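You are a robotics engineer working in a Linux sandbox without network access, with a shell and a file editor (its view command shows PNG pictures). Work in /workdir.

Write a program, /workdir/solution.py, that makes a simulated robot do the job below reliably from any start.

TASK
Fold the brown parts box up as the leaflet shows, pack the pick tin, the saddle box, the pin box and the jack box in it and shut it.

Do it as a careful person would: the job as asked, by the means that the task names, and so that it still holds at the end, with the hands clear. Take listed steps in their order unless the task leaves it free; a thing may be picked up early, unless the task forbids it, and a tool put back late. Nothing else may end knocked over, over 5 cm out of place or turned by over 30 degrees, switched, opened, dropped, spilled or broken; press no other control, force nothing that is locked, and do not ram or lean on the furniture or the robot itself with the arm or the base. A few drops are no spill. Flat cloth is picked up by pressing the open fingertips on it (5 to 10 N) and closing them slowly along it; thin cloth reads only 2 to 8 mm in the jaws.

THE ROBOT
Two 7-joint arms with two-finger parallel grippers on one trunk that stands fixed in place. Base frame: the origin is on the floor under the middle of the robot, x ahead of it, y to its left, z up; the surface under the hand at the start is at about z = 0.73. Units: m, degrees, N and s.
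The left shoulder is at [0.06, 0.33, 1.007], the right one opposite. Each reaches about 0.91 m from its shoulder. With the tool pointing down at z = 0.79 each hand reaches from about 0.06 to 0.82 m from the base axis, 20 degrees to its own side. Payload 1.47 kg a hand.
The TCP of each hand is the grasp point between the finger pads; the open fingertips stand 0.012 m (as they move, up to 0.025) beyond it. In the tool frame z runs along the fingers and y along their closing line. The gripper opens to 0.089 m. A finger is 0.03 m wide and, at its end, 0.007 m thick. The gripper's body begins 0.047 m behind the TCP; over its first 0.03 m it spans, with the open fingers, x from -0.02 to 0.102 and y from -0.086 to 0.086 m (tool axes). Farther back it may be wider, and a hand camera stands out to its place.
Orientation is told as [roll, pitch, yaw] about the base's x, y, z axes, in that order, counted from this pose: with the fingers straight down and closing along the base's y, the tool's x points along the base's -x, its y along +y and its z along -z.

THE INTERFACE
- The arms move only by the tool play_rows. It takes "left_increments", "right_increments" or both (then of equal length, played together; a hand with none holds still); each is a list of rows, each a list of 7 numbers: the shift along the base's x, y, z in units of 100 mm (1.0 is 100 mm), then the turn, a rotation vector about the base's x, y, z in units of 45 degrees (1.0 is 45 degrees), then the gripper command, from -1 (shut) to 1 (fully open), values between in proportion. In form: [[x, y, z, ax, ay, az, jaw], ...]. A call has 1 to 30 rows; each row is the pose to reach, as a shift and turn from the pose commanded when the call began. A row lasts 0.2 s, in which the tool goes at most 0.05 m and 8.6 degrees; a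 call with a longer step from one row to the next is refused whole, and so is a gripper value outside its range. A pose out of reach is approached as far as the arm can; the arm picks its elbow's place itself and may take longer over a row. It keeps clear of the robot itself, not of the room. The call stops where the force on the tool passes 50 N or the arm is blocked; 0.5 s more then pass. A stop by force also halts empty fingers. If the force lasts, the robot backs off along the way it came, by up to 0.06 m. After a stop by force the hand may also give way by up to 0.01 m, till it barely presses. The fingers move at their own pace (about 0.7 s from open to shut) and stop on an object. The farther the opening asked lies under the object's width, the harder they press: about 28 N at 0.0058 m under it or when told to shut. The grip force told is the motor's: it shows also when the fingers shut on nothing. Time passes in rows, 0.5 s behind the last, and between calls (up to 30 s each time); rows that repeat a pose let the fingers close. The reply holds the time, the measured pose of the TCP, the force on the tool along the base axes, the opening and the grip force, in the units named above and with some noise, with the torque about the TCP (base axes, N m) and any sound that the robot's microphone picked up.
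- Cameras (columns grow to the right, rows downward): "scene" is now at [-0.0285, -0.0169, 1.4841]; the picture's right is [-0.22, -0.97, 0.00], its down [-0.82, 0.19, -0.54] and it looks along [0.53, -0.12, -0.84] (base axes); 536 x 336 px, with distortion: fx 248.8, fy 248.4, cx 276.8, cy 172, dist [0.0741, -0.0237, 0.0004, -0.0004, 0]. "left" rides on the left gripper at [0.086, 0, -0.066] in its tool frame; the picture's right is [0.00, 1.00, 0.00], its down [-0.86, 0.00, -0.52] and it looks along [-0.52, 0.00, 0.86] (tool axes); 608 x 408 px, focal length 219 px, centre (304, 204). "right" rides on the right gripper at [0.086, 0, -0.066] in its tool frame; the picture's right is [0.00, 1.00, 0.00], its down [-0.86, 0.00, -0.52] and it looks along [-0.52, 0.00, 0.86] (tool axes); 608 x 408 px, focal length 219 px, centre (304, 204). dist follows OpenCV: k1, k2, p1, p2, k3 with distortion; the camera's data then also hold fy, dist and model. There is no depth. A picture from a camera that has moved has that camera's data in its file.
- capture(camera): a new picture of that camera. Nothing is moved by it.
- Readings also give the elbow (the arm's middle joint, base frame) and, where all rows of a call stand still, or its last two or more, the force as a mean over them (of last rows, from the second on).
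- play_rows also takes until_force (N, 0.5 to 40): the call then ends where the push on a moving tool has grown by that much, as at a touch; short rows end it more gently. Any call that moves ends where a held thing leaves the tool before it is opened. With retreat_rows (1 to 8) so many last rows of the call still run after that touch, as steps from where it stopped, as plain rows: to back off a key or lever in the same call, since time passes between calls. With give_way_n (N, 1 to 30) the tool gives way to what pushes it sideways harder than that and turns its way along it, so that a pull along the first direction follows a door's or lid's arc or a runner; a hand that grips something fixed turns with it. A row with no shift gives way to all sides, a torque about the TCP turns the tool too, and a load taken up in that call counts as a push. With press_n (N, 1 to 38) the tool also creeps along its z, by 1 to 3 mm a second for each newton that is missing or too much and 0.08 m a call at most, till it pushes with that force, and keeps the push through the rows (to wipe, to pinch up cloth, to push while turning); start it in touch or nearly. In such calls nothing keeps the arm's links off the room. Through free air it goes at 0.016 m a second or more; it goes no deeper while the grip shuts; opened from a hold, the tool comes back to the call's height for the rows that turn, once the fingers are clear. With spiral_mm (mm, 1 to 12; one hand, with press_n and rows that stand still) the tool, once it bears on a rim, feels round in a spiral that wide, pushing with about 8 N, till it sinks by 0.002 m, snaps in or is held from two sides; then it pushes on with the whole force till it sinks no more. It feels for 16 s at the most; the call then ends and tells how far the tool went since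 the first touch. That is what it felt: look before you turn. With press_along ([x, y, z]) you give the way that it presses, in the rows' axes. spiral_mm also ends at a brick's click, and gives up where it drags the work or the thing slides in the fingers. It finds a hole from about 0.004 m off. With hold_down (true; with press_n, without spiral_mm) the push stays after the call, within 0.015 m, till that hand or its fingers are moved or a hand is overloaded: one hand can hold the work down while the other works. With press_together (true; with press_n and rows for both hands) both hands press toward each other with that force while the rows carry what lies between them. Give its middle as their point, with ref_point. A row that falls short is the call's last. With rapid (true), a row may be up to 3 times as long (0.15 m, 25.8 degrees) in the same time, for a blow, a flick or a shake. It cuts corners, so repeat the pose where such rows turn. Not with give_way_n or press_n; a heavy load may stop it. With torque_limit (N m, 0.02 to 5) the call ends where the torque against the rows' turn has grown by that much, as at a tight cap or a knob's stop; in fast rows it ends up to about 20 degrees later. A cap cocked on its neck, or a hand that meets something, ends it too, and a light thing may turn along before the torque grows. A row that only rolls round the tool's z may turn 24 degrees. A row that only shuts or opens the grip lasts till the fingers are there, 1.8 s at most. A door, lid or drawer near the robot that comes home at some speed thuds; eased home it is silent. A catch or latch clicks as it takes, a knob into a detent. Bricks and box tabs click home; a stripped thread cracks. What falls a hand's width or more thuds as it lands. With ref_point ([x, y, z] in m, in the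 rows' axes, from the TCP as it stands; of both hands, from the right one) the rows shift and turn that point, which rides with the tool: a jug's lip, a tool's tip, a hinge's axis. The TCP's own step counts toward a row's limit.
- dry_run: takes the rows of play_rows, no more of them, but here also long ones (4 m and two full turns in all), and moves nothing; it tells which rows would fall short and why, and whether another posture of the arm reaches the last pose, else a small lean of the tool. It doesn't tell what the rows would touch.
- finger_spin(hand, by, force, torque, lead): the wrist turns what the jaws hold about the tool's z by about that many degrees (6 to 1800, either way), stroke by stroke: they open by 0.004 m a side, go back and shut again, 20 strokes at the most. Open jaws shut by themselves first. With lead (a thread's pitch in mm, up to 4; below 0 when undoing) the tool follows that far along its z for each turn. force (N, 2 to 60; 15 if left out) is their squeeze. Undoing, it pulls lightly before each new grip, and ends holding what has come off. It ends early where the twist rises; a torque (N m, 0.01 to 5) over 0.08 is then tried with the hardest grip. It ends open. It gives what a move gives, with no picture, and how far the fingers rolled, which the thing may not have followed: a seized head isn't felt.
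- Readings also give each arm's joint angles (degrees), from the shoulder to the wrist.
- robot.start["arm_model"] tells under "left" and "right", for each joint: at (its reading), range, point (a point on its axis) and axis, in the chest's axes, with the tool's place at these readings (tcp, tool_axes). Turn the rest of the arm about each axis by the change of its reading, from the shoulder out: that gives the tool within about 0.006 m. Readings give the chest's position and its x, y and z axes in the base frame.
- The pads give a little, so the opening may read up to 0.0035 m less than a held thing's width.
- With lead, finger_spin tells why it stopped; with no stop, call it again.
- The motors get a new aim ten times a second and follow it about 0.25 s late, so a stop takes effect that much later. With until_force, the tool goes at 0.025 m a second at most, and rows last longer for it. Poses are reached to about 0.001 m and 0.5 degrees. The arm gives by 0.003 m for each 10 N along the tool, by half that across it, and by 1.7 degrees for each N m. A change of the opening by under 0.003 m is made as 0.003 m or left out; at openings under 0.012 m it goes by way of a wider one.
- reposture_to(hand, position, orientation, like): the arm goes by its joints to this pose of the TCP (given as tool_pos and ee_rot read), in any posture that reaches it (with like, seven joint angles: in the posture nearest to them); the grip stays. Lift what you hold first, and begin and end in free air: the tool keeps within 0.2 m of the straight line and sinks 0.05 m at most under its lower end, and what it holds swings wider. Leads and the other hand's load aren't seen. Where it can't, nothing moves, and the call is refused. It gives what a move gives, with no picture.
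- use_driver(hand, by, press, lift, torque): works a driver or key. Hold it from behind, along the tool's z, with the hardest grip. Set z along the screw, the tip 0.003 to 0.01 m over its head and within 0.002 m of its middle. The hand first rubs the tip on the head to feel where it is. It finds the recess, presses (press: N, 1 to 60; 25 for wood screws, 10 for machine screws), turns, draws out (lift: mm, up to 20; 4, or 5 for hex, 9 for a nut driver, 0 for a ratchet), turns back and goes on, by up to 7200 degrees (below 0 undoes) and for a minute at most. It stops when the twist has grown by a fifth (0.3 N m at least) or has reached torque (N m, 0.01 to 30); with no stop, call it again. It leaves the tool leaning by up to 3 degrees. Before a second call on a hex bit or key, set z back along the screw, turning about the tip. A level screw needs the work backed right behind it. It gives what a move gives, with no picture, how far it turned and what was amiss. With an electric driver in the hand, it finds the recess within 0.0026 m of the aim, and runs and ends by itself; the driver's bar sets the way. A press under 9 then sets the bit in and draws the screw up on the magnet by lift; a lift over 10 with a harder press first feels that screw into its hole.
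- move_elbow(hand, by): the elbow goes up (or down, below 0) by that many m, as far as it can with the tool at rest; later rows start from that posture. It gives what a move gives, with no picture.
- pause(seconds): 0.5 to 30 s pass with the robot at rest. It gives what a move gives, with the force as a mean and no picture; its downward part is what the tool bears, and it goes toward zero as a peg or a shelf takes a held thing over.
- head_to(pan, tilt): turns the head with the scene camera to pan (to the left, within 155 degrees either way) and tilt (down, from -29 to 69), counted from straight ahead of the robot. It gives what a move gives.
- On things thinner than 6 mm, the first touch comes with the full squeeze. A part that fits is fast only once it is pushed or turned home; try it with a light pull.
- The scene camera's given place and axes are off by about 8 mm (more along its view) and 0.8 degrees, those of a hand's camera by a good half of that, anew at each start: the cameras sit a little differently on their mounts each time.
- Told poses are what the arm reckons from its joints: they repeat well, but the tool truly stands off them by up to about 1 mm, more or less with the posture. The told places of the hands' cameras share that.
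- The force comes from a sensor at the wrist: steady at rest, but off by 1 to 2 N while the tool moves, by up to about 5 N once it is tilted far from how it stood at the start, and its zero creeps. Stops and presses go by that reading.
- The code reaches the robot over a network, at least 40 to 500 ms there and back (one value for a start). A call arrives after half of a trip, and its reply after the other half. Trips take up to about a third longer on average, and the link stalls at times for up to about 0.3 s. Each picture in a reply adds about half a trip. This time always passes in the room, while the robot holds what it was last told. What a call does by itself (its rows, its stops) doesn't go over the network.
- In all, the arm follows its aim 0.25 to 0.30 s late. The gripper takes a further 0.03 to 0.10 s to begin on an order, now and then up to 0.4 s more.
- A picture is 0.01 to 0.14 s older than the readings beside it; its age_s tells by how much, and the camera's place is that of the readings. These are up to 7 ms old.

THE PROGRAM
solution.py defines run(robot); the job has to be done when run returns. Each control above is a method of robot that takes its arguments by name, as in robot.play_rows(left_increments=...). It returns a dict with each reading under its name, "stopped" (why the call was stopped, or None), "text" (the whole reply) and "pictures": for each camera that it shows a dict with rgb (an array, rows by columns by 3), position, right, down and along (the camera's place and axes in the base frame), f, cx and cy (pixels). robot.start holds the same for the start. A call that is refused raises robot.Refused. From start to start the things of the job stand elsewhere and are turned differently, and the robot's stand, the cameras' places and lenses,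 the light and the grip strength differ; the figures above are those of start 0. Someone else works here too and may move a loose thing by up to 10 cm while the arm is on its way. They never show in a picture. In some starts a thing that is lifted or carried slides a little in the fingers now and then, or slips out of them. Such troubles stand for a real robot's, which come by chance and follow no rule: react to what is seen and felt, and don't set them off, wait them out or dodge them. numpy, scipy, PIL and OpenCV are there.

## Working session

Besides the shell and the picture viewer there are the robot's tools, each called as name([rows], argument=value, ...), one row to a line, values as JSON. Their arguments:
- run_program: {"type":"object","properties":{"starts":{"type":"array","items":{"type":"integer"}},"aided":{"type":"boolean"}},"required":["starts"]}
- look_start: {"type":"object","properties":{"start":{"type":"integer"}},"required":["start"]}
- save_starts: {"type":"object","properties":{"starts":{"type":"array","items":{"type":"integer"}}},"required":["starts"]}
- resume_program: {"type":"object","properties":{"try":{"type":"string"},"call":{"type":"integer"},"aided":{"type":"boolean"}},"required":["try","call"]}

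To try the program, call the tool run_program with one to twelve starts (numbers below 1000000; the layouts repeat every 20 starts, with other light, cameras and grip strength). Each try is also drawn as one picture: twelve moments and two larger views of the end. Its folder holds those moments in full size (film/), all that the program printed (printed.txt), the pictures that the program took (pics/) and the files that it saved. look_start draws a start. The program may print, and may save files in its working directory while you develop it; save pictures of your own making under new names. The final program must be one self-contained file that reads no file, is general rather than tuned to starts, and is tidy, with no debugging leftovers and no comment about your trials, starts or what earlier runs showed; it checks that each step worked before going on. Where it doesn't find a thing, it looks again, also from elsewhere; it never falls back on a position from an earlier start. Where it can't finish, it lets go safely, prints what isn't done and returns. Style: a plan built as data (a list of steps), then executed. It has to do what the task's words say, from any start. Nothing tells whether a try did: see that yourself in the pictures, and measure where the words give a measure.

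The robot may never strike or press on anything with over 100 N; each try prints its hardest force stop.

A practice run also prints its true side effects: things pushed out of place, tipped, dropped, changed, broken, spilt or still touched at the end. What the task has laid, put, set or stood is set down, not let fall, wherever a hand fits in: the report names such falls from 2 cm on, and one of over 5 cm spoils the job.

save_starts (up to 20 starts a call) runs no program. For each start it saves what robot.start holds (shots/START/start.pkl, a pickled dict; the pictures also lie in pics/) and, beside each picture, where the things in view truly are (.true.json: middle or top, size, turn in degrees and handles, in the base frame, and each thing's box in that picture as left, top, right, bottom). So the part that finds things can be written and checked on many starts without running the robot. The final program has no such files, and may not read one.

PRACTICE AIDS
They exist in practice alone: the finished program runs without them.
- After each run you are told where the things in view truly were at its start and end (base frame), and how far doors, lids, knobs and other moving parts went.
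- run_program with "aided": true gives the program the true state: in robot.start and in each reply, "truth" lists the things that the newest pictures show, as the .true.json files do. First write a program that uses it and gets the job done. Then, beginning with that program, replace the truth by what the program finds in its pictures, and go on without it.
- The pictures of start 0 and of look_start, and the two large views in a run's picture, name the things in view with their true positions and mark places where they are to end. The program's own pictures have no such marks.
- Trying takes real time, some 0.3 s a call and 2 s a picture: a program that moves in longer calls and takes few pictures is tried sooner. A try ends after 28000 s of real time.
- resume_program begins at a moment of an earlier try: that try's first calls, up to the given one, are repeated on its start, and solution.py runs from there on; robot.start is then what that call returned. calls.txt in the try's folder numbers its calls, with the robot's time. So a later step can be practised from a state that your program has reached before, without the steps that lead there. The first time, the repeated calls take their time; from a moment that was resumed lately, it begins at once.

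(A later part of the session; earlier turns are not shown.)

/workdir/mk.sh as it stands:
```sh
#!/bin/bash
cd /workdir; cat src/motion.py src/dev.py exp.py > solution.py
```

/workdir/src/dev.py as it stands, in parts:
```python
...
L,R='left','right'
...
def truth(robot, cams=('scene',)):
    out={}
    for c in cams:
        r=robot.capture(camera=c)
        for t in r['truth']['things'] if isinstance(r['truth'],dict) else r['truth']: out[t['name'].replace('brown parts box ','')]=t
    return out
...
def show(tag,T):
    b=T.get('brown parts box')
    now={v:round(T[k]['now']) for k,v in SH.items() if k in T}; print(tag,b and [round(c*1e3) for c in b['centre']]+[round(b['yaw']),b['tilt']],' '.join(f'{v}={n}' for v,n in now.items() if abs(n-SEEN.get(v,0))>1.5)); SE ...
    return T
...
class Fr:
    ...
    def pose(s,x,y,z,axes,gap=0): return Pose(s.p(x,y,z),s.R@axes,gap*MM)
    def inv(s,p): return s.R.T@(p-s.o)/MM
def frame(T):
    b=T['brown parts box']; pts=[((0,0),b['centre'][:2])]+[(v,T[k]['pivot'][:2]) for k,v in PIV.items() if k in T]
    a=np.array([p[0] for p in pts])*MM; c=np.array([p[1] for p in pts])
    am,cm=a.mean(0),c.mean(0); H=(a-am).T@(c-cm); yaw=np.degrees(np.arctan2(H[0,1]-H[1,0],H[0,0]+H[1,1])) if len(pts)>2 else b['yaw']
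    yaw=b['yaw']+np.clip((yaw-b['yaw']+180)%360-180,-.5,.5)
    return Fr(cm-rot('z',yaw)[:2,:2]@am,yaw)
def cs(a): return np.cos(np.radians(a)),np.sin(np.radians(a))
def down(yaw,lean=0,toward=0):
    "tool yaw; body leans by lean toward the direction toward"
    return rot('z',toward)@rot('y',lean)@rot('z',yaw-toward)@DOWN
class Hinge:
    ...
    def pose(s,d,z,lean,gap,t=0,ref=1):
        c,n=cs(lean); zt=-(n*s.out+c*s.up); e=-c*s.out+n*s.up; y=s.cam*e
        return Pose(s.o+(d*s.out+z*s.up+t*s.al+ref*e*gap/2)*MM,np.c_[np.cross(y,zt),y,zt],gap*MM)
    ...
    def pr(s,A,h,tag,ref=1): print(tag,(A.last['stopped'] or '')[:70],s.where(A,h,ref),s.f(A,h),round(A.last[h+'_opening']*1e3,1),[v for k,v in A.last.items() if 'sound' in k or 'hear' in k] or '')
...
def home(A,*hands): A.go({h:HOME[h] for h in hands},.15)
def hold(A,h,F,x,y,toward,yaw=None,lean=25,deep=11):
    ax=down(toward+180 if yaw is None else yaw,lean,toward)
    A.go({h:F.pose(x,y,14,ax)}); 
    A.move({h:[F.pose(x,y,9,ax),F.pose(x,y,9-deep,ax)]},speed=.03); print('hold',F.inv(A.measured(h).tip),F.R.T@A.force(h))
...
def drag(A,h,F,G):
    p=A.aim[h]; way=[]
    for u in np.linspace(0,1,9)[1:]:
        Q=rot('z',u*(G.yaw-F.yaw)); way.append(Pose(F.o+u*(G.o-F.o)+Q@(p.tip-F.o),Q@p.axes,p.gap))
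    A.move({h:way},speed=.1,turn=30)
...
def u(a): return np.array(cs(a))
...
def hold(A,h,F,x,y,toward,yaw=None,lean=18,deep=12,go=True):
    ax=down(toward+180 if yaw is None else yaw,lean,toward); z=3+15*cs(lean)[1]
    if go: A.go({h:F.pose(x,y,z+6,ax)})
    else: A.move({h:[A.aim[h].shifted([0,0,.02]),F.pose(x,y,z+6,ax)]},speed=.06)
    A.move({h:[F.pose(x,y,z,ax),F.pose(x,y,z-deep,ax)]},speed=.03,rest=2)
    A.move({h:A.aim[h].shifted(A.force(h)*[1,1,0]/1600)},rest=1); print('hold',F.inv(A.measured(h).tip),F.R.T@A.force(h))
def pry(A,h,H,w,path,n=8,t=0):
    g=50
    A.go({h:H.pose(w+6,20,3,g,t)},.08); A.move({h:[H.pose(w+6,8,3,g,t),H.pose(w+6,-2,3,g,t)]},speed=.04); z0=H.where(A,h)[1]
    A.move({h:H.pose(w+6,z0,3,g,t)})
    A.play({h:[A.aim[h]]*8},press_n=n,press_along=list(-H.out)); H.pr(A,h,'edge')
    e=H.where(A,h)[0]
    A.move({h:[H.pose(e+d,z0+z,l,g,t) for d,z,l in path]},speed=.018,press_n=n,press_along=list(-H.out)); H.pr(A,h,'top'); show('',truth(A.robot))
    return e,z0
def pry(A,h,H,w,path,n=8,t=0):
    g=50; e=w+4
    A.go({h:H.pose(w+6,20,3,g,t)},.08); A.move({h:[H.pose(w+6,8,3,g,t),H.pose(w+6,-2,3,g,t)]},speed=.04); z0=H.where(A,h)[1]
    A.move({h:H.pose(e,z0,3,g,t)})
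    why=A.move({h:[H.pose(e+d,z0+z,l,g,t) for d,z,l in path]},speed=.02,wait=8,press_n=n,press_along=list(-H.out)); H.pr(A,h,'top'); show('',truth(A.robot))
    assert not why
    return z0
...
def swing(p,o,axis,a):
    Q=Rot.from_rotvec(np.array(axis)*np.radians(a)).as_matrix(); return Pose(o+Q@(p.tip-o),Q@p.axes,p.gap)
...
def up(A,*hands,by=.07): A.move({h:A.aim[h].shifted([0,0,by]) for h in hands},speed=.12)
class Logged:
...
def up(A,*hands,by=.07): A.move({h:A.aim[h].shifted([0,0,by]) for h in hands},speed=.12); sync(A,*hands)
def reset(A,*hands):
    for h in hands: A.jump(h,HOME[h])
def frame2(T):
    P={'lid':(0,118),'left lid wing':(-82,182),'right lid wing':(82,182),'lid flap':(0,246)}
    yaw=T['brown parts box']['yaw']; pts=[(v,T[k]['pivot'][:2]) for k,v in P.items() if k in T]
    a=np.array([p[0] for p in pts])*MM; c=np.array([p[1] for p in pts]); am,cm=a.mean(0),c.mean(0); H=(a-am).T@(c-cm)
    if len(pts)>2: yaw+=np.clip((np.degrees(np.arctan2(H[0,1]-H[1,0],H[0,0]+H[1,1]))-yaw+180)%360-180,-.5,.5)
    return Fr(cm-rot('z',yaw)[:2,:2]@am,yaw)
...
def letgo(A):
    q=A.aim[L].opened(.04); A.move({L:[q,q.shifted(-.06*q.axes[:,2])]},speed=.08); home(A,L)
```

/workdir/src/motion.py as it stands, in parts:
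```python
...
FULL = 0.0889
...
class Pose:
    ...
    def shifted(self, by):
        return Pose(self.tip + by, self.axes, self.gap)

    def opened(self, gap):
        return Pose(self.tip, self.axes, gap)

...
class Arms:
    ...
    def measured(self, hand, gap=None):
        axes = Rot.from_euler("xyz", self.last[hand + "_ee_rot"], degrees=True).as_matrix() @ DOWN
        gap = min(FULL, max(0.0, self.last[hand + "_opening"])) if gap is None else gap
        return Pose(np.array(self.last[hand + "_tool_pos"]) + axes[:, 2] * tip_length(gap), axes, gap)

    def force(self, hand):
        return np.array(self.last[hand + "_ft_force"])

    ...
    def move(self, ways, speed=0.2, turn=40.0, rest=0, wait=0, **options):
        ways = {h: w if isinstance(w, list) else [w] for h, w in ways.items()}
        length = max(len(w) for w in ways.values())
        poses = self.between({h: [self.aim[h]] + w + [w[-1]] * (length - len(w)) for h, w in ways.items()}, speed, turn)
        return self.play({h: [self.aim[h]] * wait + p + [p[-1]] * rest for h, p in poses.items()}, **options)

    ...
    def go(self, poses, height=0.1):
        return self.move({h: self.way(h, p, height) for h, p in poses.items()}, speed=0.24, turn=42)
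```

```bash
cd /workdir
cat >> src/dev.py <<'EOF'
def support(n,lean):
    a=u(90-lean); e=u(-lean)
    return max((sx*w*e+s*a)@n for w,s in ((4,0),(13,9),(13,30)) for sx in (1,-1))
def pusher(F,th,lean,r=100,x=25,extra=0,b=None):
    b=min(th,90) if b is None else b
    p=np.array([69.1,1.5])+48.9*u(b)+r*u(th)+(1.5+support(u(th+90),lean)-extra)*u(th-90)
    return F.pose(x,*p,down(180,lean,90))
def heard(A): return [v for k,v in A.last.items() if 'hear' in k or 'sound' in k] or ''
EOF
cat > exp.py <<'EOF'
def run(robot):
    robot=Logged(robot); A=Arms(robot)
    F=Fr((.4571,-.0149),9); ax=down(180,45,-90)
    A.go({R:F.pose(-35,-65,66,ax)},.12); A.move({R:[F.pose(-35,-65,56,ax),F.pose(-35,-65,47,ax)]},speed=.03,rest=2); print('hold',F.inv(A.measured(R).tip),F.R.T@A.force(R)); show('',truth(robot))
    A.go({L:pusher(F,41,45,extra=-45,r=135)},.17); A.move({L:pusher(F,41,45,extra=-8)},speed=.1)
    last=41
    for th in (70,90,120,145,160,170,176,180):
        A.move({L:[pusher(F,t,np.interp(t,(90,180),(45,22))) for t in np.linspace(last,th,4)[1:]]},speed=.08); last=th
        print(th,F.R.T@A.force(L),F.R.T@A.force(R),heard(A),end=' '); show('',truth(robot,('scene','left','right')))
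    A.move({L:pusher(F,180,22,extra=5)},speed=.02,rest=5); print(F.R.T@A.force(L),heard(A),end=' '); show('',truth(robot,('scene','left','right')))
    A.move({L:pusher(F,180,22,extra=-25)},speed=.02); print(F.R.T@A.force(L),heard(A),end=' '); show('',truth(robot,('scene','left','right')))
EOF
./mk.sh; tail -1 runs/049_start0/calls.txt
```

```text
290 510.4 s capture
```

resume_program(try="049_start0", call=290, aided=true)

```text
start 0: the program ran to its end; ended at 539 s after 45 calls; force stops 3, the hardest at 59 N; side effects: parts box roll is still touched; parts box lid is still touched; parts box flap is still touched; picture: runs/050_start0/film.png
truly, at the start (base frame, m): brown parts box middle [0.424, 0.0, 0.731], turned -104.0 degrees; pick tin middle [0.458, -0.197, 0.738], turned 12.0 degrees; brown parts box inside top [0.425, -0.001, 0.733], turned -104.0 degrees; saddle box middle [0.362, -0.173, 0.738], turned 10.0 degrees; pin box middle [0.55, -0.21, 0.738], turned -13.0 degrees; jack box middle [0.416, -0.293, 0.739], turned -17.0 degrees; brown parts box left side middle [0.45, 0.108, 0.731], turned to 0.0 degrees (shut 90.0, open 0.0); brown parts box left back ear middle [0.541, 0.085, 0.731], turned to 0.0 degrees (shut 90.0, open 0.0); brown parts box back wall middle [0.515, -0.022, 0.731], turned to -0.0 degrees (shut 90.0, open 0.0); brown parts box left front ear middle [0.358, 0.13, 0.731], turned to -0.0 degrees (shut 90.0, open 0.0); brown parts box front wall middle [0.332, 0.022, 0.731], turned to -0.0 degrees (shut 90.0, open 0.0); brown parts box wall top middle [0.305, 0.029, 0.731], turned to -0.0 degrees (shut 90.0, open 0.0); thumb nut middle [0.508, -0.572, 0.896], turned -90.0 degrees; brown parts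 box left lid wing middle [0.627, 0.053, 0.731], turned to 0.0 degrees (shut 90.0, open 0.0); brown parts box lid middle [0.601, -0.044, 0.731], turned to -0.0 degrees (shut 90.0, open 0.0); brown parts box right side middle [0.397, -0.108, 0.731], turned to 0.0 degrees (shut 90.0, open 0.0)
truly, at the end (base frame, m): brown parts box middle [0.463, -0.04, 0.731], turned -4.0 degrees; pick tin middle [0.329, -0.421, 0.738], turned 0.0 degrees; brown parts box inside top [0.463, -0.038, 0.733], turned -4.0 degrees; saddle box middle [0.33, -0.341, 0.738], turned 0.0 degrees; pin box middle [0.419, -0.401, 0.738], turned 0.0 degrees; jack box middle [0.416, -0.293, 0.739], turned -17.0 degrees; brown parts box wall top middle [0.458, -0.106, 0.78], turned to 91.0 degrees (shut 90.0, open 0.0); brown parts box lid flap middle [0.459, -0.088, 0.823], turned to 104.6 degrees (shut 90.0, open 0.0); brown parts box lid middle [0.463, -0.027, 0.812], turned to 60.6 degrees (shut 90.0, open 0.0); brown parts box front wall middle [0.458, -0.109, 0.756], turned to 89.4 degrees (shut 90.0, open 0.0); brown parts box inner wall middle [0.458, -0.102, 0.756], turned to 88.2 degrees (shut 90.0, open 0.0); brown parts box right lid wing middle [0.542, -0.044, 0.797], turned to 96.2 degrees (shut 90.0, open 0.0); brown parts box right front ear middle [0.515, -0.11, 0.756], turned to 89.6 degrees (shut 90.0, open 0.0); brown parts box left lid wing middle [0.382, -0.033, 0.797], turned to 94.2 degrees (shut 90.0, open 0.0); brown parts box right side middle [0.549, -0.046, 0.756], turned to 89.3 degrees (shut 90.0, open 0.0); brown parts box right back ear middle [0.526, 0.022, 0.756], turned to 90.0 degrees (shut 90.0, open 0.0)
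truly, parts that move: brown parts box left side turns from 90 (shut) to 0 (open) degrees: 0 at the start, 0 to 89.1 on the way, 89.1 at the end; brown parts box left back ear turns from 90 (shut) to 0 (open) degrees: 0 at the start, 0 to 86.1 on the way, 85 at the end; brown parts box back wall turns from 90 (shut) to 0 (open) degrees: -0 at the start, -0 to 49.6 on the way, 40.7 at the end; brown parts box left front ear turns from 90 (shut) to 0 (open) degrees: -0 at the start, -0 to -0 on the way, -0 at the end; brown parts box front wall turns from 90 (shut) to 0 (open) degrees: -0 at the start, -0 to 90.5 on the way, 89.4 at the end; brown parts box wall top turns from 90 (shut) to 0 (open) degrees: -0 at the start, -0 to 91 on the way, 91 at the end; brown parts box left lid wing turns from 90 (shut) to 0 (open) degrees: 0 at the start, 0 to 160.4 on the way, 94.2 at the end; brown parts box lid turns from 90 (shut) to 0 (open) degrees: -0 at the start, -0.1 to 60.6 on the way, 60.6 at the end
hold [-35.  -64.3  54.9] [-5.8  0.  19. ]
 [449, -30, 731, 0, 0] LS=89 RS=89 RFE=90 LBE=85 RBE=85 FW=90 WT=83 IW=96 BW=41 FL=103
70 [1.2 0.6 0.7] [-4.7  0.2 18.1]   [450, -30, 731, 0, 0] LID=3 LW=94 RW=96
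90 [1.4 1.3 1.3] [-4.7  0.  18. ]   [450, -30, 732, 0, 0] WT=85 IW=94 LID=5
120 [0.8 1.9 1.8] [-4.6 -0.2 18. ]   [450, -30, 732, 0, 0] LID=21
145 [0.8 1.3 1.7] [-4.1  0.5 17.9]   [450, -30, 731, 0, 0] RBE=90 LID=48
160 [-2.8  7.8 13.3] [-2.9 -0.4 16.7]   [451, -30, 731, 0, 0] WT=87 IW=92 LID=60
170 [-7.5 17.7 36.6] [ 0.5 -4.7 14.9]   [455, -33, 731, -1, 0] WT=89 IW=90
STOP 532 stopped in row 3 (left hand): the force on the tool passed its limit at 55 N (the readings are from after the stop); the commanded pose is now the mea
176 [1.2 1.8 2.9] [-0.7  0.5  3.1]   [457, -34, 731, -2, 0] 
STOP 534 stopped in row 5 (left hand): the force on the tool passed its limit at 59 N (the readings are from after the stop); the commanded pose is now the mea
180 [1.9 1.3 2.7] [-0.3 -0.1  3. ]   [461, -38, 731, -3, 0] 
STOP 537 stopped in row 10 (left hand): the force on the tool passed its limit at 55 N (the readings are from after the stop); the commanded pose is now the me
[1.4 1.1 3.4]   [463, -40, 731, -4, 0] WT=91 IW=88 FL=105
[ 8.4  3.  19.3]   [463, -40, 731, -4, 0]
```

```bash
cd /workdir && python3 - <<'EOF'
s=open('exp.py').read()
s=s.replace("F=Fr((.4571,-.0149),9);","F=frame(truth(robot)); print(F.o*1e3,F.yaw);").replace("speed=.08); last=th","speed=.08); last=th; assert A.force(L)[2]<20")
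open('exp.py','w').write(s)
EOF
./mk.sh
```

```text
(no output)
```

resume_program(try="049_start0", call=290, aided=true)

```text
start 0: the program ran to its end; ended at 541 s after 46 calls; force stops 0; side effects: parts box front is still touched; parts box lid is still touched; picture: runs/051_start0/film.png
truly, at the start (base frame, m): brown parts box middle [0.424, 0.0, 0.731], turned -104.0 degrees; pick tin middle [0.458, -0.197, 0.738], turned 12.0 degrees; brown parts box inside top [0.425, -0.001, 0.733], turned -104.0 degrees; saddle box middle [0.362, -0.173, 0.738], turned 10.0 degrees; pin box middle [0.55, -0.21, 0.738], turned -13.0 degrees; jack box middle [0.416, -0.293, 0.739], turned -17.0 degrees; brown parts box left side middle [0.45, 0.108, 0.731], turned to 0.0 degrees (shut 90.0, open 0.0); brown parts box left back ear middle [0.541, 0.085, 0.731], turned to 0.0 degrees (shut 90.0, open 0.0); brown parts box back wall middle [0.515, -0.022, 0.731], turned to -0.0 degrees (shut 90.0, open 0.0); brown parts box left front ear middle [0.358, 0.13, 0.731], turned to -0.0 degrees (shut 90.0, open 0.0); brown parts box front wall middle [0.332, 0.022, 0.731], turned to -0.0 degrees (shut 90.0, open 0.0); brown parts box wall top middle [0.305, 0.029, 0.731], turned to -0.0 degrees (shut 90.0, open 0.0); thumb nut middle [0.508, -0.572, 0.896], turned -90.0 degrees; brown parts box left lid wing middle [0.627, 0.053, 0.731], turned to 0.0 degrees (shut 90.0, open 0.0); brown parts box lid middle [0.601, -0.044, 0.731], turned to -0.0 degrees (shut 90.0, open 0.0); brown parts box right side middle [0.397, -0.108, 0.731], turned to 0.0 degrees (shut 90.0, open 0.0)
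truly, at the end (base frame, m): brown parts box middle [0.455, -0.024, 0.731], turned -7.0 degrees; pick tin middle [0.329, -0.421, 0.738], turned 0.0 degrees; saddle box middle [0.33, -0.341, 0.738], turned 0.0 degrees; pin box middle [0.419, -0.401, 0.738], turned 0.0 degrees; jack box middle [0.416, -0.293, 0.739], turned -17.0 degrees; brown parts box wall top middle [0.447, -0.09, 0.781], turned to 82.2 degrees (shut 90.0, open 0.0); brown parts box lid flap middle [0.449, -0.076, 0.79], turned to 102.4 degrees (shut 90.0, open 0.0); brown parts box front wall middle [0.446, -0.093, 0.756], turned to 89.5 degrees (shut 90.0, open 0.0); brown parts box lid middle [0.457, -0.014, 0.796], turned to 80.2 degrees (shut 90.0, open 0.0); brown parts box inner wall middle [0.447, -0.086, 0.757], turned to 96.9 degrees (shut 90.0, open 0.0); brown parts box right lid wing middle [0.535, -0.032, 0.778], turned to 96.2 degrees (shut 90.0, open 0.0); brown parts box right front ear middle [0.504, -0.097, 0.756], turned to 89.6 degrees (shut 90.0, open 0.0); brown parts box right side middle [0.541, -0.036, 0.756], turned to 89.5 degrees (shut 90.0, open 0.0); brown parts box left lid wing middle [0.376, -0.011, 0.778], turned to 94.2 degrees (shut 90.0, open 0.0); brown parts box left side middle [0.369, -0.013, 0.756], turned to 89.5 degrees (shut 90.0, open 0.0); brown parts box back wall middle [0.464, 0.046, 0.756], turned to 86.2 degrees (shut 90.0, open 0.0)
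truly, parts that move: brown parts box left side turns from 90 (shut) to 0 (open) degrees: 0 at the start, 0 to 89.5 on the way, 89.5 at the end; brown parts box left back ear turns from 90 (shut) to 0 (open) degrees: 0 at the start, 0 to 85 on the way, 84.9 at the end; brown parts box back wall turns from 90 (shut) to 0 (open) degrees: -0 at the start, -0 to 90.5 on the way, 86.2 at the end; brown parts box left front ear turns from 90 (shut) to 0 (open) degrees: -0 at the start, -0 to -0 on the way, -0 at the end; brown parts box front wall turns from 90 (shut) to 0 (open) degrees: -0 at the start, -0 to 89.5 on the way, 89.5 at the end; brown parts box wall top turns from 90 (shut) to 0 (open) degrees: -0 at the start, -0 to 82.2 on the way, 82.2 at the end; brown parts box left lid wing turns from 90 (shut) to 0 (open) degrees: 0 at the start, 0 to 94.2 on the way, 94.2 at the end; brown parts box lid turns from 90 (shut) to 0 (open) degrees: -0 at the start, -0 to 92.2 on the way, 80.2 at the end
[449. -30. 730.] 0.0
hold [-35.1 -65.6  47. ] [0.3 0.5 0.1]
 [449, -22, 731, -1, 0] LS=89 RS=89 LBE=85 RBE=85 FW=90 WT=82 IW=97 BW=40 LW=94 FL=103
70 [1.2 1.  0.8] [ 0.3 -0.3  0.1]   [449, -20, 736, -1, 3] RBE=88 BW=67 LID=3 RW=96
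90 [1.2 1.3 1.1] [ 0.3 -0.4  0. ]   [450, -18, 739, -2, 6] BW=85 LID=5
120 [1.2 1.6 1.8] [ 0.2 -0.9 -0.2]   [452, -17, 742, -4, 9] RFE=90 RBE=90 BW=90 LID=29
145 [1.4 1.5 1.5] [ 0.5 -0.8  1.1]   [455, -18, 745, -6, 11] LID=57
160 [1.8 0.8 1.6] [0.4 0.8 1.6]   [455, -17, 743, -6, 10] LID=73
170 [1.  1.  1.4] [0.  0.6 1.4]   [455, -17, 743, -6, 10] LID=84
176 [1.  0.9 1.5] [0.1 0.6 1.4]   [455, -24, 731, -7, 0] LID=86
180 [0.7 0.1 1.7] [0.1 0.3 1.3]   [455, -24, 731, -7, 0] LID=89
[1.4 0.2 1.6]   [455, -24, 731, -7, 0] LID=92
[0.9 0.7 0.6]   [455, -24, 731, -7, 0] BW=86 LID=80
```

```bash
cd /workdir
grep  "^   l\|^[0-9]" runs/049_start0/log.txt | sed 's/ f=.*//' | tail -22 | cut -c1-110
```

```text
   l q=[1.2, 6.6, 22.6, 146.6, 29.0, 27.2, -14.8] p=[0.4055, 0.1443, 0.7818]
480.9 play_rows [] None 
   l q=[0.6, -5.5, 21.6, 144.8, 27.2, 40.8, -11.2] p=[0.4055, 0.1442, 0.8512]
486.2 play_rows [] None 
   l q=[-13.0, -21.7, 12.5, 147.4, 5.7, 54.2, -4.6] p=[0.4003, 0.3301, 0.9118]
487.3 reposture_to ['hand', 'position', 'orientation', 'like'] None 
   l q=[-0.3, -21.1, 0.3, 147.4, 0.1, 53.9, -0.1] p=[0.4006, 0.3303, 0.9116]
488.2 reposture_to ['hand', 'position', 'orientation', 'like'] None 
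494.3 play_rows [] None 
   l q=[92.0, 24.5, -59.1, 131.1, -23.7, -2.2, 144.4] p=[0.5435, -0.0026, 0.8904]
496.7 play_rows [] None 
   l q=[75.8, 33.4, -45.1, 123.2, -20.6, -6.1, 142.9] p=[0.5825, -0.0114, 0.8473]
500.6 play_rows [] None 
   l q=[26.5, 34.3, -6.7, 106.5, -111.1, -45.6, 148.1] p=[0.4498, -0.0384, 0.8471]
502.6 play_rows [] None 
   l q=[74.0, 70.1, -71.1, 79.9, -95.7, -76.5, 175.9] p=[0.4494, -0.0788, 0.8046]
504.6 play_rows [] None 
   l q=[75.0, 65.6, -75.8, 82.1, -98.2, -81.5, 175.2] p=[0.4493, -0.0609, 0.8611]
505.4 play_rows [] None 
   l q=[76.8, 76.6, -91.7, 81.5, -85.1, -94.6, 175.5] p=[0.4489, -0.0594, 0.8818]
510.4 reposture_to ['hand', 'position', 'orientation', 'like'] None 
   l q=[0.0, -21.3, -0.1, 147.6, 0.2, 53.8, -0.3] p=[0.3999, 0.3301, 0.9119]
```

```bash
cd /workdir && cat >> src/dev.py <<'EOF'
def crease(A,h,H,w,top=165,t=0,n=12,wait=4):
    z0=pry(A,h,H,w,[(w*(cs(a)[0]-1),w*cs(a)[1],3+.7*a) for a in (12,24,36,48)],n=n,t=t)
    def arc(a,r,lean,gap=24): return H.pose(r*cs(a)[0]+1.5*cs(a)[1],1.5+r*cs(a)[1]-1.5*cs(a)[0],lean,gap,t)
    A.move({h:[arc(40,w-2,38,50),arc(30,w+12,38,40),H.pose(w+7,z0+5.4,38,24,t)]},speed=.05)
    r=w*.55
    A.move({h:[H.pose(w-12,z0+5.4,38,24,t)]+[arc(a,q,l) for a,q,l in ((25,w-13,38),(40,w-16,38),(60,r,28),(80,r,10),(92,r,0))]},speed=.04); show('ramp',truth(A.robot))
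    back=[arc(a,q,l) for a,q,l in ((80,r,10),(60,r,28),(40,r,38))]+[arc(40,w+14,38)]
    if not top: A.move({h:back},speed=.06); return
    A.move({h:back+[H.pose(w+16,22,20,0,t,ref=0),H.pose(w+6,14,20,0,t,ref=0)]},speed=.06)
    q=w*.62
    def pin(a): c,s_=cs(a); return H.pose(q*c+4*s_+4,1.5+q*s_-1.5*c+1,15,0,t,ref=0)
    way=[H.pose(24,20,18,0,t,ref=0),H.pose(10,q,15,0,t,ref=0)]+[pin(a) for a in np.linspace(110,top,4)]
    A.move({h:way},speed=.05); A.robot.pause(seconds=wait); H.pr(A,h,'pin',0); show('',truth(A.robot))
    A.move({h:way[-2::-1]+[H.pose(30,30,15,0,t,ref=0)]},speed=.025); show('done',truth(A.robot))
def grab(A,h,q,height=.17,gap=.036):
    A.go({h:q.opened(gap).shifted(-.05*q.axes[:,2])},height); A.move({h:[q.opened(gap),q]},speed=.08,rest=1); print('grab',A.last[h+'_opening'],A.force(h))
EOF
cat > exp.py <<'EOF'
def run(robot):
    robot=Logged(robot); A=Arms(robot); A.aim={L:A.measured(L,0),R:A.measured(R,FULL)}
    F=Fr((.458,.015),-1); G=Fr((.45,-.06),0); drag(A,L,F,G); letgo(A); reset(A,L,R)
    G=frame2(show('pose2',truth(robot)))
    hold(A,R,G,-55,195,180,yaw=0,lean=25,height=.17)
    crease(A,L,Hinge(G,(40,246),(0,1),cam=1),41,top=0)
    up(A,L,R,by=.16); home(A,L,R); reset(A,L,R); F=frame2(show('',truth(robot)))
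    grab(A,L,F.pose(86.5,52,58,down(90,18,90))); G=Fr((.575,-.01),78); drag(A,L,F,G); letgo(A); reset(A,L)
    G=frame2(show('pose3',truth(robot)))
    hold(A,L,G,40,185,0,lean=25)
    crease(A,R,Hinge(G,(-82,196),(-1,0),cam=-1),41,top=160,wait=4)
    up(A,L,R); home(A,L,R); reset(A,L,R); G=frame2(show('',truth(robot)))
    hold(A,R,G,-40,185,180,lean=25)
    crease(A,L,Hinge(G,(82,196),(1,0),cam=1),41,top=156,wait=4)
    up(A,L,R); home(A,L,R); reset(A,L,R); F=frame2(show('',truth(robot)))
    grab(A,L,F.pose(82,190,16,down(90,15,90)),.1); G=Fr((.45,-.03),0); drag(A,L,F,G); p=A.aim[L]
    A.move({L:[swing(p,G.p(0,69.1,1.5),G.R[:,0],t) for t in (10,20,30,41)]},speed=.08,turn=20); letgo(A); reset(A,L); T=show('flat',truth(robot)); F=frame(T); print(F.o*1e3,F.yaw)
EOF
./mk.sh
```

```text
(no output)
```

resume_program(try="041_start0", call=199, aided=true)

```text
start 0: the program ran to its end; ended at 487 s after 86 calls; force stops 0; side effects: none; picture: runs/052_start0/film.png
truly, at the start (base frame, m): brown parts box middle [0.424, 0.0, 0.731], turned -104.0 degrees; pick tin middle [0.458, -0.197, 0.738], turned 12.0 degrees; brown parts box inside top [0.425, -0.001, 0.733], turned -104.0 degrees; saddle box middle [0.362, -0.173, 0.738], turned 10.0 degrees; pin box middle [0.55, -0.21, 0.738], turned -13.0 degrees; jack box middle [0.416, -0.293, 0.739], turned -17.0 degrees; brown parts box left side middle [0.45, 0.108, 0.731], turned to 0.0 degrees (shut 90.0, open 0.0); brown parts box left back ear middle [0.541, 0.085, 0.731], turned to 0.0 degrees (shut 90.0, open 0.0); brown parts box back wall middle [0.515, -0.022, 0.731], turned to -0.0 degrees (shut 90.0, open 0.0); brown parts box left front ear middle [0.358, 0.13, 0.731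], turned to -0.0 degrees (shut 90.0, open 0.0); brown parts box front wall middle [0.332, 0.022, 0.731], turned to -0.0 degrees (shut 90.0, open 0.0); brown parts box wall top middle [0.305, 0.029, 0.731], turned to -0.0 degrees (shut 90.0, open 0.0); thumb nut middle [0.508, -0.572, 0.896], turned -90.0 degrees; brown parts box left lid wing middle [0.627, 0.053, 0.731], turned to 0.0 degrees (shut 90.0, open 0.0); brown parts box lid middle [0.601, -0.044, 0.731], turned to -0.0 degrees (shut 90.0, open 0.0); brown parts box right side middle [0.397, -0.108, 0.731], turned to 0.0 degrees (shut 90.0, open 0.0)
truly, at the end (base frame, m): brown parts box middle [0.449, -0.031, 0.731], turned 0.0 degrees; pick tin middle [0.329, -0.421, 0.738], turned 0.0 degrees; brown parts box inside top [0.449, -0.029, 0.733], turned 0.0 degrees; saddle box middle [0.33, -0.341, 0.738], turned 0.0 degrees; pin box middle [0.419, -0.401, 0.738], turned 0.0 degrees; jack box middle [0.416, -0.293, 0.739], turned -17.0 degrees; brown parts box lid flap middle [0.45, 0.179, 0.861], turned to 46.2 degrees (shut 90.0, open 0.0); brown parts box left lid wing middle [0.368, 0.118, 0.818], turned to 90.9 degrees (shut 90.0, open 0.0); brown parts box lid middle [0.45, 0.127, 0.802], turned to 0.2 degrees (shut 90.0, open 0.0); thumb nut middle [0.508, -0.572, 0.896], turned -90.0 degrees; brown parts box right lid wing middle [0.532, 0.118, 0.818], turned to 89.3 degrees (shut 90.0, open 0.0); brown parts box wall top middle [0.449, -0.097, 0.781], turned to 81.4 degrees (shut 90.0, open 0.0); brown parts box front wall middle [0.449, -0.1, 0.756], turned to 89.5 degrees (shut 90.0, open 0.0); folded teal t-shirt middle [0.533, 0.533, 0.761], turned -89.0 degrees; brown parts box inner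 wall middle [0.449, -0.093, 0.757], turned to 97.7 degrees (shut 90.0, open 0.0); thumb nut middle [0.564, -0.572, 0.896], turned -90.0 degrees
truly, parts that move: brown parts box left side turns from 90 (shut) to 0 (open) degrees: 0 at the start, 0 to 88.9 on the way, 88.8 at the end; brown parts box left back ear turns from 90 (shut) to 0 (open) degrees: 0 at the start, 0 to 86.1 on the way, 84.6 at the end; brown parts box back wall turns from 90 (shut) to 0 (open) degrees: -0 at the start, -0 to 49.6 on the way, 39.4 at the end; brown parts box left front ear turns from 90 (shut) to 0 (open) degrees: -0 at the start, -0 to -0 on the way, -0 at the end; brown parts box front wall turns from 90 (shut) to 0 (open) degrees: -0 at the start, -0 to 90 on the way, 89.5 at the end; brown parts box wall top turns from 90 (shut) to 0 (open) degrees: -0 at the start, -0 to 81.5 on the way, 81.4 at the end; brown parts box left lid wing turns from 90 (shut) to 0 (open) degrees: 0 at the start, 0 to 156.8 on the way, 90.9 at the end; brown parts box lid turns from 90 (shut) to 0 (open) degrees: -0 at the start, -0 to 1.7 on the way, 0.2 at the end
pose2 [450, -41, 778, 0, 42] RFE=90 FW=90 WT=81 IW=98
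hold [-54.4 195.4   9.5] [-1.2 -4.2 29.3]
top  [20.  34.3 -2.2] [10.4  8.   1.1] 49.7 
 [444, -44, 778, -2, 42] LS=89 RS=89 LBE=85 RBE=85 BW=42 FL=53
ramp [444, -44, 778, -2, 42] FL=93
 [444, -45, 777, -2, 41] FL=47
grab 0.0029 [-0.3  0.3  2.5]
pose3 [558, -6, 777, 78, 41] 
hold [ 40.1 185.1   8.5] [-1.6  0.3 28.6]
top  [26.2 31.2 -0.3] [12.9  8.4 -2.3] 51.2 
 [558, -6, 777, 78, 42] LW=46
ramp [558, -6, 777, 78, 41] LW=94
pin  [-23.8  13.8   0.8] [2.7 2.1 0.3] 0.0 
 [558, -6, 777, 78, 41] LW=157
done [558, -6, 777, 78, 41] LW=91
 [558, -6, 777, 78, 41] 
hold [-40.2 185.2   9.5] [ 0.4  0.3 29.5]
top  [23.  32.3  0.1] [8.8 6.  2.6] 50.1 
 [558, -6, 777, 78, 41] RW=55
ramp [558, -6, 777, 78, 41] RW=96
pin  [-21.   13.9  -0.2] [ 3.7  2.1 -0.5] 0.0 
 [558, -6, 777, 78, 41] RW=154
done [558, -6, 777, 78, 41] RW=89
 [558, -6, 777, 78, 41] 
grab 0.0029 [-0.9  0.8  3.4]
flat [449, -31, 731, 0, 0] 
[449. -31. 730.] 0.0
```

```bash
cd /workdir
cat >> src/dev.py <<'EOF'
SIZE={'pick tin':(56,38,16),'saddle box':(58,34,17),'pin box':(52,36,16),'jack box':(54,40,18)}
SLOT={'saddle box':(-36,27),'pin box':(39,27),'pick tin':(37,-22),'jack box':(-38,-22)}
def pack(A,F,name,T):
    it=T[name]; l=SIZE[name][0]; yaw=(it['yaw']+90)%180-90-90; I=Fr(it['centre'][:2],yaw); ax=down(0)
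    A.go({R:I.pose(0,0,30,ax,l+16)},.09); A.move({R:[I.pose(0,0,5,ax,l+16),I.pose(0,0,5,ax,l-8)]},speed=.08,rest=1); o=A.last['right_opening']
    x,y=SLOT[name]; ax=down(-90)
    A.go({R:F.pose(x,y,66,ax,l-8)},.09); A.robot.pause(seconds=1); w=A.force(R)
    A.move({R:F.pose(x,y,7,ax,l-8)},speed=.06); print(name,o,w,A.force(R))
    A.move({R:[F.pose(x,y,7,ax,l+6),F.pose(x,y,70,ax,l+6)]},speed=.1)
EOF
cat > exp.py <<'EOF'
def run(robot):
    robot=Logged(robot); A=Arms(robot); T=truth(robot); F=frame(T); print(F.o*1e3,F.yaw)
    for n in SLOT: pack(A,F,n,T)
    home(A,R); reset(A,R); T=show('',truth(robot)); F=frame(T); print({n:F.inv(np.array(T[n]['centre'])) for n in SLOT if n in T})
EOF
./mk.sh; tail -1 runs/052_start0/calls.txt
```

```text
285 487.2 s capture
```

resume_program(try="052_start0", call=285, aided=true)

```text
start 0: the program ran to its end; ended at 551 s after 28 calls; force stops 0; side effects: none; picture: runs/053_start0/film.png
truly, at the start (base frame, m): brown parts box middle [0.424, 0.0, 0.731], turned -104.0 degrees; pick tin middle [0.458, -0.197, 0.738], turned 12.0 degrees; brown parts box inside top [0.425, -0.001, 0.733], turned -104.0 degrees; saddle box middle [0.362, -0.173, 0.738], turned 10.0 degrees; pin box middle [0.55, -0.21, 0.738], turned -13.0 degrees; jack box middle [0.416, -0.293, 0.739], turned -17.0 degrees; brown parts box left side middle [0.45, 0.108, 0.731], turned to 0.0 degrees (shut 90.0, open 0.0); brown parts box left back ear middle [0.541, 0.085, 0.731], turned to 0.0 degrees (shut 90.0, open 0.0); brown parts box back wall middle [0.515, -0.022, 0.731], turned to -0.0 degrees (shut 90.0, open 0.0); brown parts box left front ear middle [0.358, 0.13, 0.731], turned to -0.0 degrees (shut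 90.0, open 0.0); brown parts box front wall middle [0.332, 0.022, 0.731], turned to -0.0 degrees (shut 90.0, open 0.0); brown parts box wall top middle [0.305, 0.029, 0.731], turned to -0.0 degrees (shut 90.0, open 0.0); thumb nut middle [0.508, -0.572, 0.896], turned -90.0 degrees; brown parts box left lid wing middle [0.627, 0.053, 0.731], turned to 0.0 degrees (shut 90.0, open 0.0); brown parts box lid middle [0.601, -0.044, 0.731], turned to -0.0 degrees (shut 90.0, open 0.0); brown parts box right side middle [0.397, -0.108, 0.731], turned to 0.0 degrees (shut 90.0, open 0.0)
truly, at the end (base frame, m): brown parts box middle [0.449, -0.031, 0.731], turned 0.0 degrees; pick tin middle [0.486, -0.054, 0.741], turned 0.0 degrees; brown parts box inside top [0.449, -0.029, 0.733], turned 0.0 degrees; saddle box middle [0.413, -0.005, 0.741], turned 1.0 degrees; pin box middle [0.488, -0.004, 0.741], turned 0.0 degrees; jack box middle [0.41, -0.052, 0.742], turned 0.0 degrees; brown parts box lid flap middle [0.45, 0.179, 0.861], turned to 46.2 degrees (shut 90.0, open 0.0); brown parts box left lid wing middle [0.368, 0.118, 0.818], turned to 90.9 degrees (shut 90.0, open 0.0); brown parts box lid middle [0.45, 0.127, 0.802], turned to 0.2 degrees (shut 90.0, open 0.0); thumb nut middle [0.508, -0.572, 0.896], turned -90.0 degrees; brown parts box right lid wing middle [0.532, 0.118, 0.818], turned to 89.3 degrees (shut 90.0, open 0.0); brown parts box wall top middle [0.449, -0.097, 0.781], turned to 81.4 degrees (shut 90.0, open 0.0); brown parts box front wall middle [0.449, -0.1, 0.756], turned to 89.5 degrees (shut 90.0, open 0.0); folded teal t-shirt middle [0.533, 0.533, 0.761], turned -89.0 degrees; brown parts box inner wall middle [0.449, -0.093, 0.757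], turned to 97.7 degrees (shut 90.0, open 0.0); thumb nut middle [0.564, -0.572, 0.896], turned -90.0 degrees
truly, parts that move: brown parts box left side turns from 90 (shut) to 0 (open) degrees: 0 at the start, 0 to 88.9 on the way, 88.8 at the end; brown parts box left back ear turns from 90 (shut) to 0 (open) degrees: 0 at the start, 0 to 86.1 on the way, 84.4 at the end; brown parts box back wall turns from 90 (shut) to 0 (open) degrees: -0 at the start, -0 to 49.6 on the way, 38.3 at the end; brown parts box left front ear turns from 90 (shut) to 0 (open) degrees: -0 at the start, -0 to -0 on the way, -0 at the end; brown parts box front wall turns from 90 (shut) to 0 (open) degrees: -0 at the start, -0 to 90 on the way, 89.5 at the end; brown parts box wall top turns from 90 (shut) to 0 (open) degrees: -0 at the start, -0 to 81.5 on the way, 81.4 at the end; brown parts box left lid wing turns from 90 (shut) to 0 (open) degrees: 0 at the start, 0 to 156.8 on the way, 90.9 at the end; brown parts box lid turns from 90 (shut) to 0 (open) degrees: -0 at the start, -0 to 1.7 on the way, 0.2 at the end
[449. -31. 730.] 0.0
saddle box 0.058 [ 0.5  0.1 -0.5] [ 0.7  0.2 -0.7]
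pin box 0.0512 [ 0.7  0.1 -0.5] [0.7 0.3 0.3]
pick tin 0.056 [ 0.6  0.4 -0.4] [ 0.5  0.2 -0.4]
jack box 0.054 [ 0.6  0.2 -0.5] [ 0.6  0.1 -0.3]
 [449, -31, 731, 0, 0] FW=90 WT=81 IW=98 LW=91 RW=89 FL=46
{'saddle box': array([-36.,  26.,  11.]), 'pin box': array([39., 27., 11.]), 'pick tin': array([ 37., -23.,  11.]), 'jack box': array([-39., -21.,  12.])}
```

```bash
cd /workdir
cat >> src/dev.py <<'EOF'
def lidpush(F,th,extra=0,x=20):
    return pusher(F,th,np.interp(th,(90,150),(45,28)),r=np.interp(th,(41,90,150),(100,80,55)),x=x,extra=extra)
def tucker(F,th,a,r=27,x=-20,extra=0):
    p=np.array([69.1,50.4])+128*u(th)+r*u(th+a)+(1.5+support(u(th+a+90),-45)-extra)*u(th+a-90)
    return F.pose(x,p[0],max(p[1],59),down(180,45,-90))
EOF
cat > exp.py <<'EOF'
def run(robot):
    robot=Logged(robot); A=Arms(robot); F=frame(truth(robot)); ax=down(180,52,-90)
    def s(tag): print(tag,F.R.T@A.force(L),F.R.T@A.force(R),heard(A),end=' '); show('',truth(robot,('scene','left','right'))); assert A.force(L)[2]<25
    A.go({R:F.pose(-20,-60,68,ax),L:pusher(F,41,45,extra=-45,r=135)},.17); A.move({R:[F.pose(-20,-60,58,ax),F.pose(-20,-60,51,ax)]},speed=.03,rest=2); s('hold')
    A.move({L:lidpush(F,39,-8)},speed=.1)
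    A.move({L:[lidpush(F,t) for t in np.linspace(45,138,9)]},speed=.08); s(138)
    A.move({R:[F.pose(-20,-61,62,ax),F.pose(-20,-100,75,ax),F.pose(-20,-100,150,down(180,45,-90)),tucker(F,138,40,extra=-10)]},speed=.1); s('over')
    for way in (((138,50),(139,65),(140,80)),((142,95),(145,106)),((150,107),(155,108)),((160,108),(164,108))):
        A.move({L:[lidpush(F,t,1) for t,a in way],R:[tucker(F,t,a) for t,a in way]},speed=.04); s(way[-1])
    A.move({R:F.pose(-20,-90,70,down(180,45,-90))},speed=.04); s('off')
    A.move({L:[lidpush(F,t,2) for t in (170,175,180)]},speed=.02); s(180)
    A.move({L:lidpush(F,180,7)},speed=.02); robot.pause(seconds=8); s('deep')
    A.move({L:lidpush(F,180,-25)},speed=.01); s('free'); robot.pause(seconds=10); s('later')
EOF
./mk.sh; tail -1 runs/053_start0/calls.txt
```

```text
313 551.1 s capture
```

resume_program(try="053_start0", call=313, aided=true)

```text
start 0: the program ran to its end; ended at 601 s after 52 calls; force stops 0; side effects: parts box lid is still touched; mo saddles was dropped, not set down; saddle box was let fall 8 cm into its place; picture: runs/054_start0/film.png
truly, at the start (base frame, m): brown parts box middle [0.424, 0.0, 0.731], turned -104.0 degrees; pick tin middle [0.458, -0.197, 0.738], turned 12.0 degrees; brown parts box inside top [0.425, -0.001, 0.733], turned -104.0 degrees; saddle box middle [0.362, -0.173, 0.738], turned 10.0 degrees; pin box middle [0.55, -0.21, 0.738], turned -13.0 degrees; jack box middle [0.416, -0.293, 0.739], turned -17.0 degrees; brown parts box left side middle [0.45, 0.108, 0.731], turned to 0.0 degrees (shut 90.0, open 0.0); brown parts box left back ear middle [0.541, 0.085, 0.731], turned to 0.0 degrees (shut 90.0, open 0.0); brown parts box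 back wall middle [0.515, -0.022, 0.731], turned to -0.0 degrees (shut 90.0, open 0.0); brown parts box left front ear middle [0.358, 0.13, 0.731], turned to -0.0 degrees (shut 90.0, open 0.0); brown parts box front wall middle [0.332, 0.022, 0.731], turned to -0.0 degrees (shut 90.0, open 0.0); brown parts box wall top middle [0.305, 0.029, 0.731], turned to -0.0 degrees (shut 90.0, open 0.0); thumb nut middle [0.508, -0.572, 0.896], turned -90.0 degrees; brown parts box left lid wing middle [0.627, 0.053, 0.731], turned to 0.0 degrees (shut 90.0, open 0.0); brown parts box lid middle [0.601, -0.044, 0.731], turned to -0.0 degrees (shut 90.0, open 0.0); brown parts box right side middle [0.397, -0.108, 0.731], turned to 0.0 degrees (shut 90.0, open 0.0)
truly, at the end (base frame, m): brown parts box middle [0.45, -0.021, 0.731], turned -2.0 degrees; pick tin middle [0.329, -0.421, 0.738], turned 0.0 degrees; brown parts box inside top [0.451, -0.019, 0.733], turned -2.0 degrees; saddle box middle [0.328, -0.341, 0.738], turned -1.0 degrees; pin box middle [0.419, -0.401, 0.738], turned 0.0 degrees; jack box middle [0.416, -0.293, 0.739], turned -17.0 degrees; brown parts box lid middle [0.451, -0.007, 0.804], turned to 73.5 degrees (shut 90.0, open 0.0); brown parts box lid flap middle [0.448, -0.087, 0.825], turned to 26.4 degrees (shut 90.0, open 0.0); brown parts box wall top middle [0.448, -0.087, 0.781], turned to 81.6 degrees (shut 90.0, open 0.0); brown parts box right lid wing middle [0.533, -0.02, 0.788], turned to 89.2 degrees (shut 90.0, open 0.0); brown parts box front wall middle [0.448, -0.09, 0.756], turned to 89.5 degrees (shut 90.0, open 0.0); brown parts box inner wall middle [0.448, -0.083, 0.757], turned to 97.5 degrees (shut 90.0, open 0.0); brown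 parts box back wall middle [0.453, 0.05, 0.756], turned to 85.1 degrees (shut 90.0, open 0.0); brown parts box right back ear middle [0.512, 0.043, 0.756], turned to 89.2 degrees (shut 90.0, open 0.0); brown parts box right side middle [0.537, -0.024, 0.756], turned to 89.2 degrees (shut 90.0, open 0.0); brown parts box left lid wing middle [0.369, -0.014, 0.788], turned to 90.8 degrees (shut 90.0, open 0.0)
truly, parts that move: brown parts box left side turns from 90 (shut) to 0 (open) degrees: 0 at the start, 0 to 88.8 on the way, 88.8 at the end; brown parts box left back ear turns from 90 (shut) to 0 (open) degrees: 0 at the start, 0 to 90 on the way, 90 at the end; brown parts box back wall turns from 90 (shut) to 0 (open) degrees: -0 at the start, -0 to 90.5 on the way, 85.1 at the end; brown parts box left front ear turns from 90 (shut) to 0 (open) degrees: -0 at the start, -0 to -0 on the way, -0 at the end; brown parts box front wall turns from 90 (shut) to 0 (open) degrees: -0 at the start, -0 to 90.1 on the way, 89.5 at the end; brown parts box wall top turns from 90 (shut) to 0 (open) degrees: -0 at the start, -0 to 81.6 on the way, 81.6 at the end; brown parts box left lid wing turns from 90 (shut) to 0 (open) degrees: 0 at the start, 0 to 90.9 on the way, 90.8 at the end; brown parts box lid turns from 90 (shut) to 0 (open) degrees: -0 at the start, -0 to 87.4 on the way, 73.5 at the end
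hold [1.2 0.6 1. ] [-3.6 -0.8 11.6]   [450, -30, 731, 0, 0] LS=89 RS=89 LBE=84 FW=90 WT=81 IW=98 LW=91 RW=89 FL=46
138 [0.9 1.1 2.5] [-2.9 -0.5 11.4]   [450, -30, 731, 0, 0] RFE=90 RBE=90 BW=90 LID=48
over [1.1 1.  2. ] [ 0.5  0.1 -0.2]   [450, -35, 731, 0, 0] LBE=90 LID=44
(140, 80) [1.  1.7 1.1] [ 0.  -1.3  1.1]   [450, -25, 731, -1, 0] LID=53 FL=66
(145, 106) [1.1 0.8 1.4] [ 0.8 -0.9  1. ]   [451, -16, 731, -2, 0] LID=62 FL=63
(155, 108) [1.1 0.8 0.8] [0.4 0.2 0.8]   [451, -14, 731, -2, 0] LID=71 FL=58
(164, 108) [1.3 0.6 0.5] [ 0.2 -0.2  0.7]   [451, -13, 731, -2, 0] LID=78 FL=56
off [1.  0.4 1.8] [0.2 0.3 0. ]   [451, -13, 731, -2, 0] FL=47
180 [-1.5  3.3 10. ] [0.2 0.5 0.2]   [451, -14, 731, -2, 0] LID=86 FL=26
deep [-2.6  3.7 14.8] [0.1 0.5 0.1]   [452, -14, 731, -2, 0] FL=11
free [1.2 0.7 1. ] [0.1 0.5 0.2]   [450, -21, 731, -2, 0] BW=85 LID=73 FL=26
later [1.2 0.7 1. ] [0.1 0.5 0.2]   [450, -21, 731, -2, 0]
```

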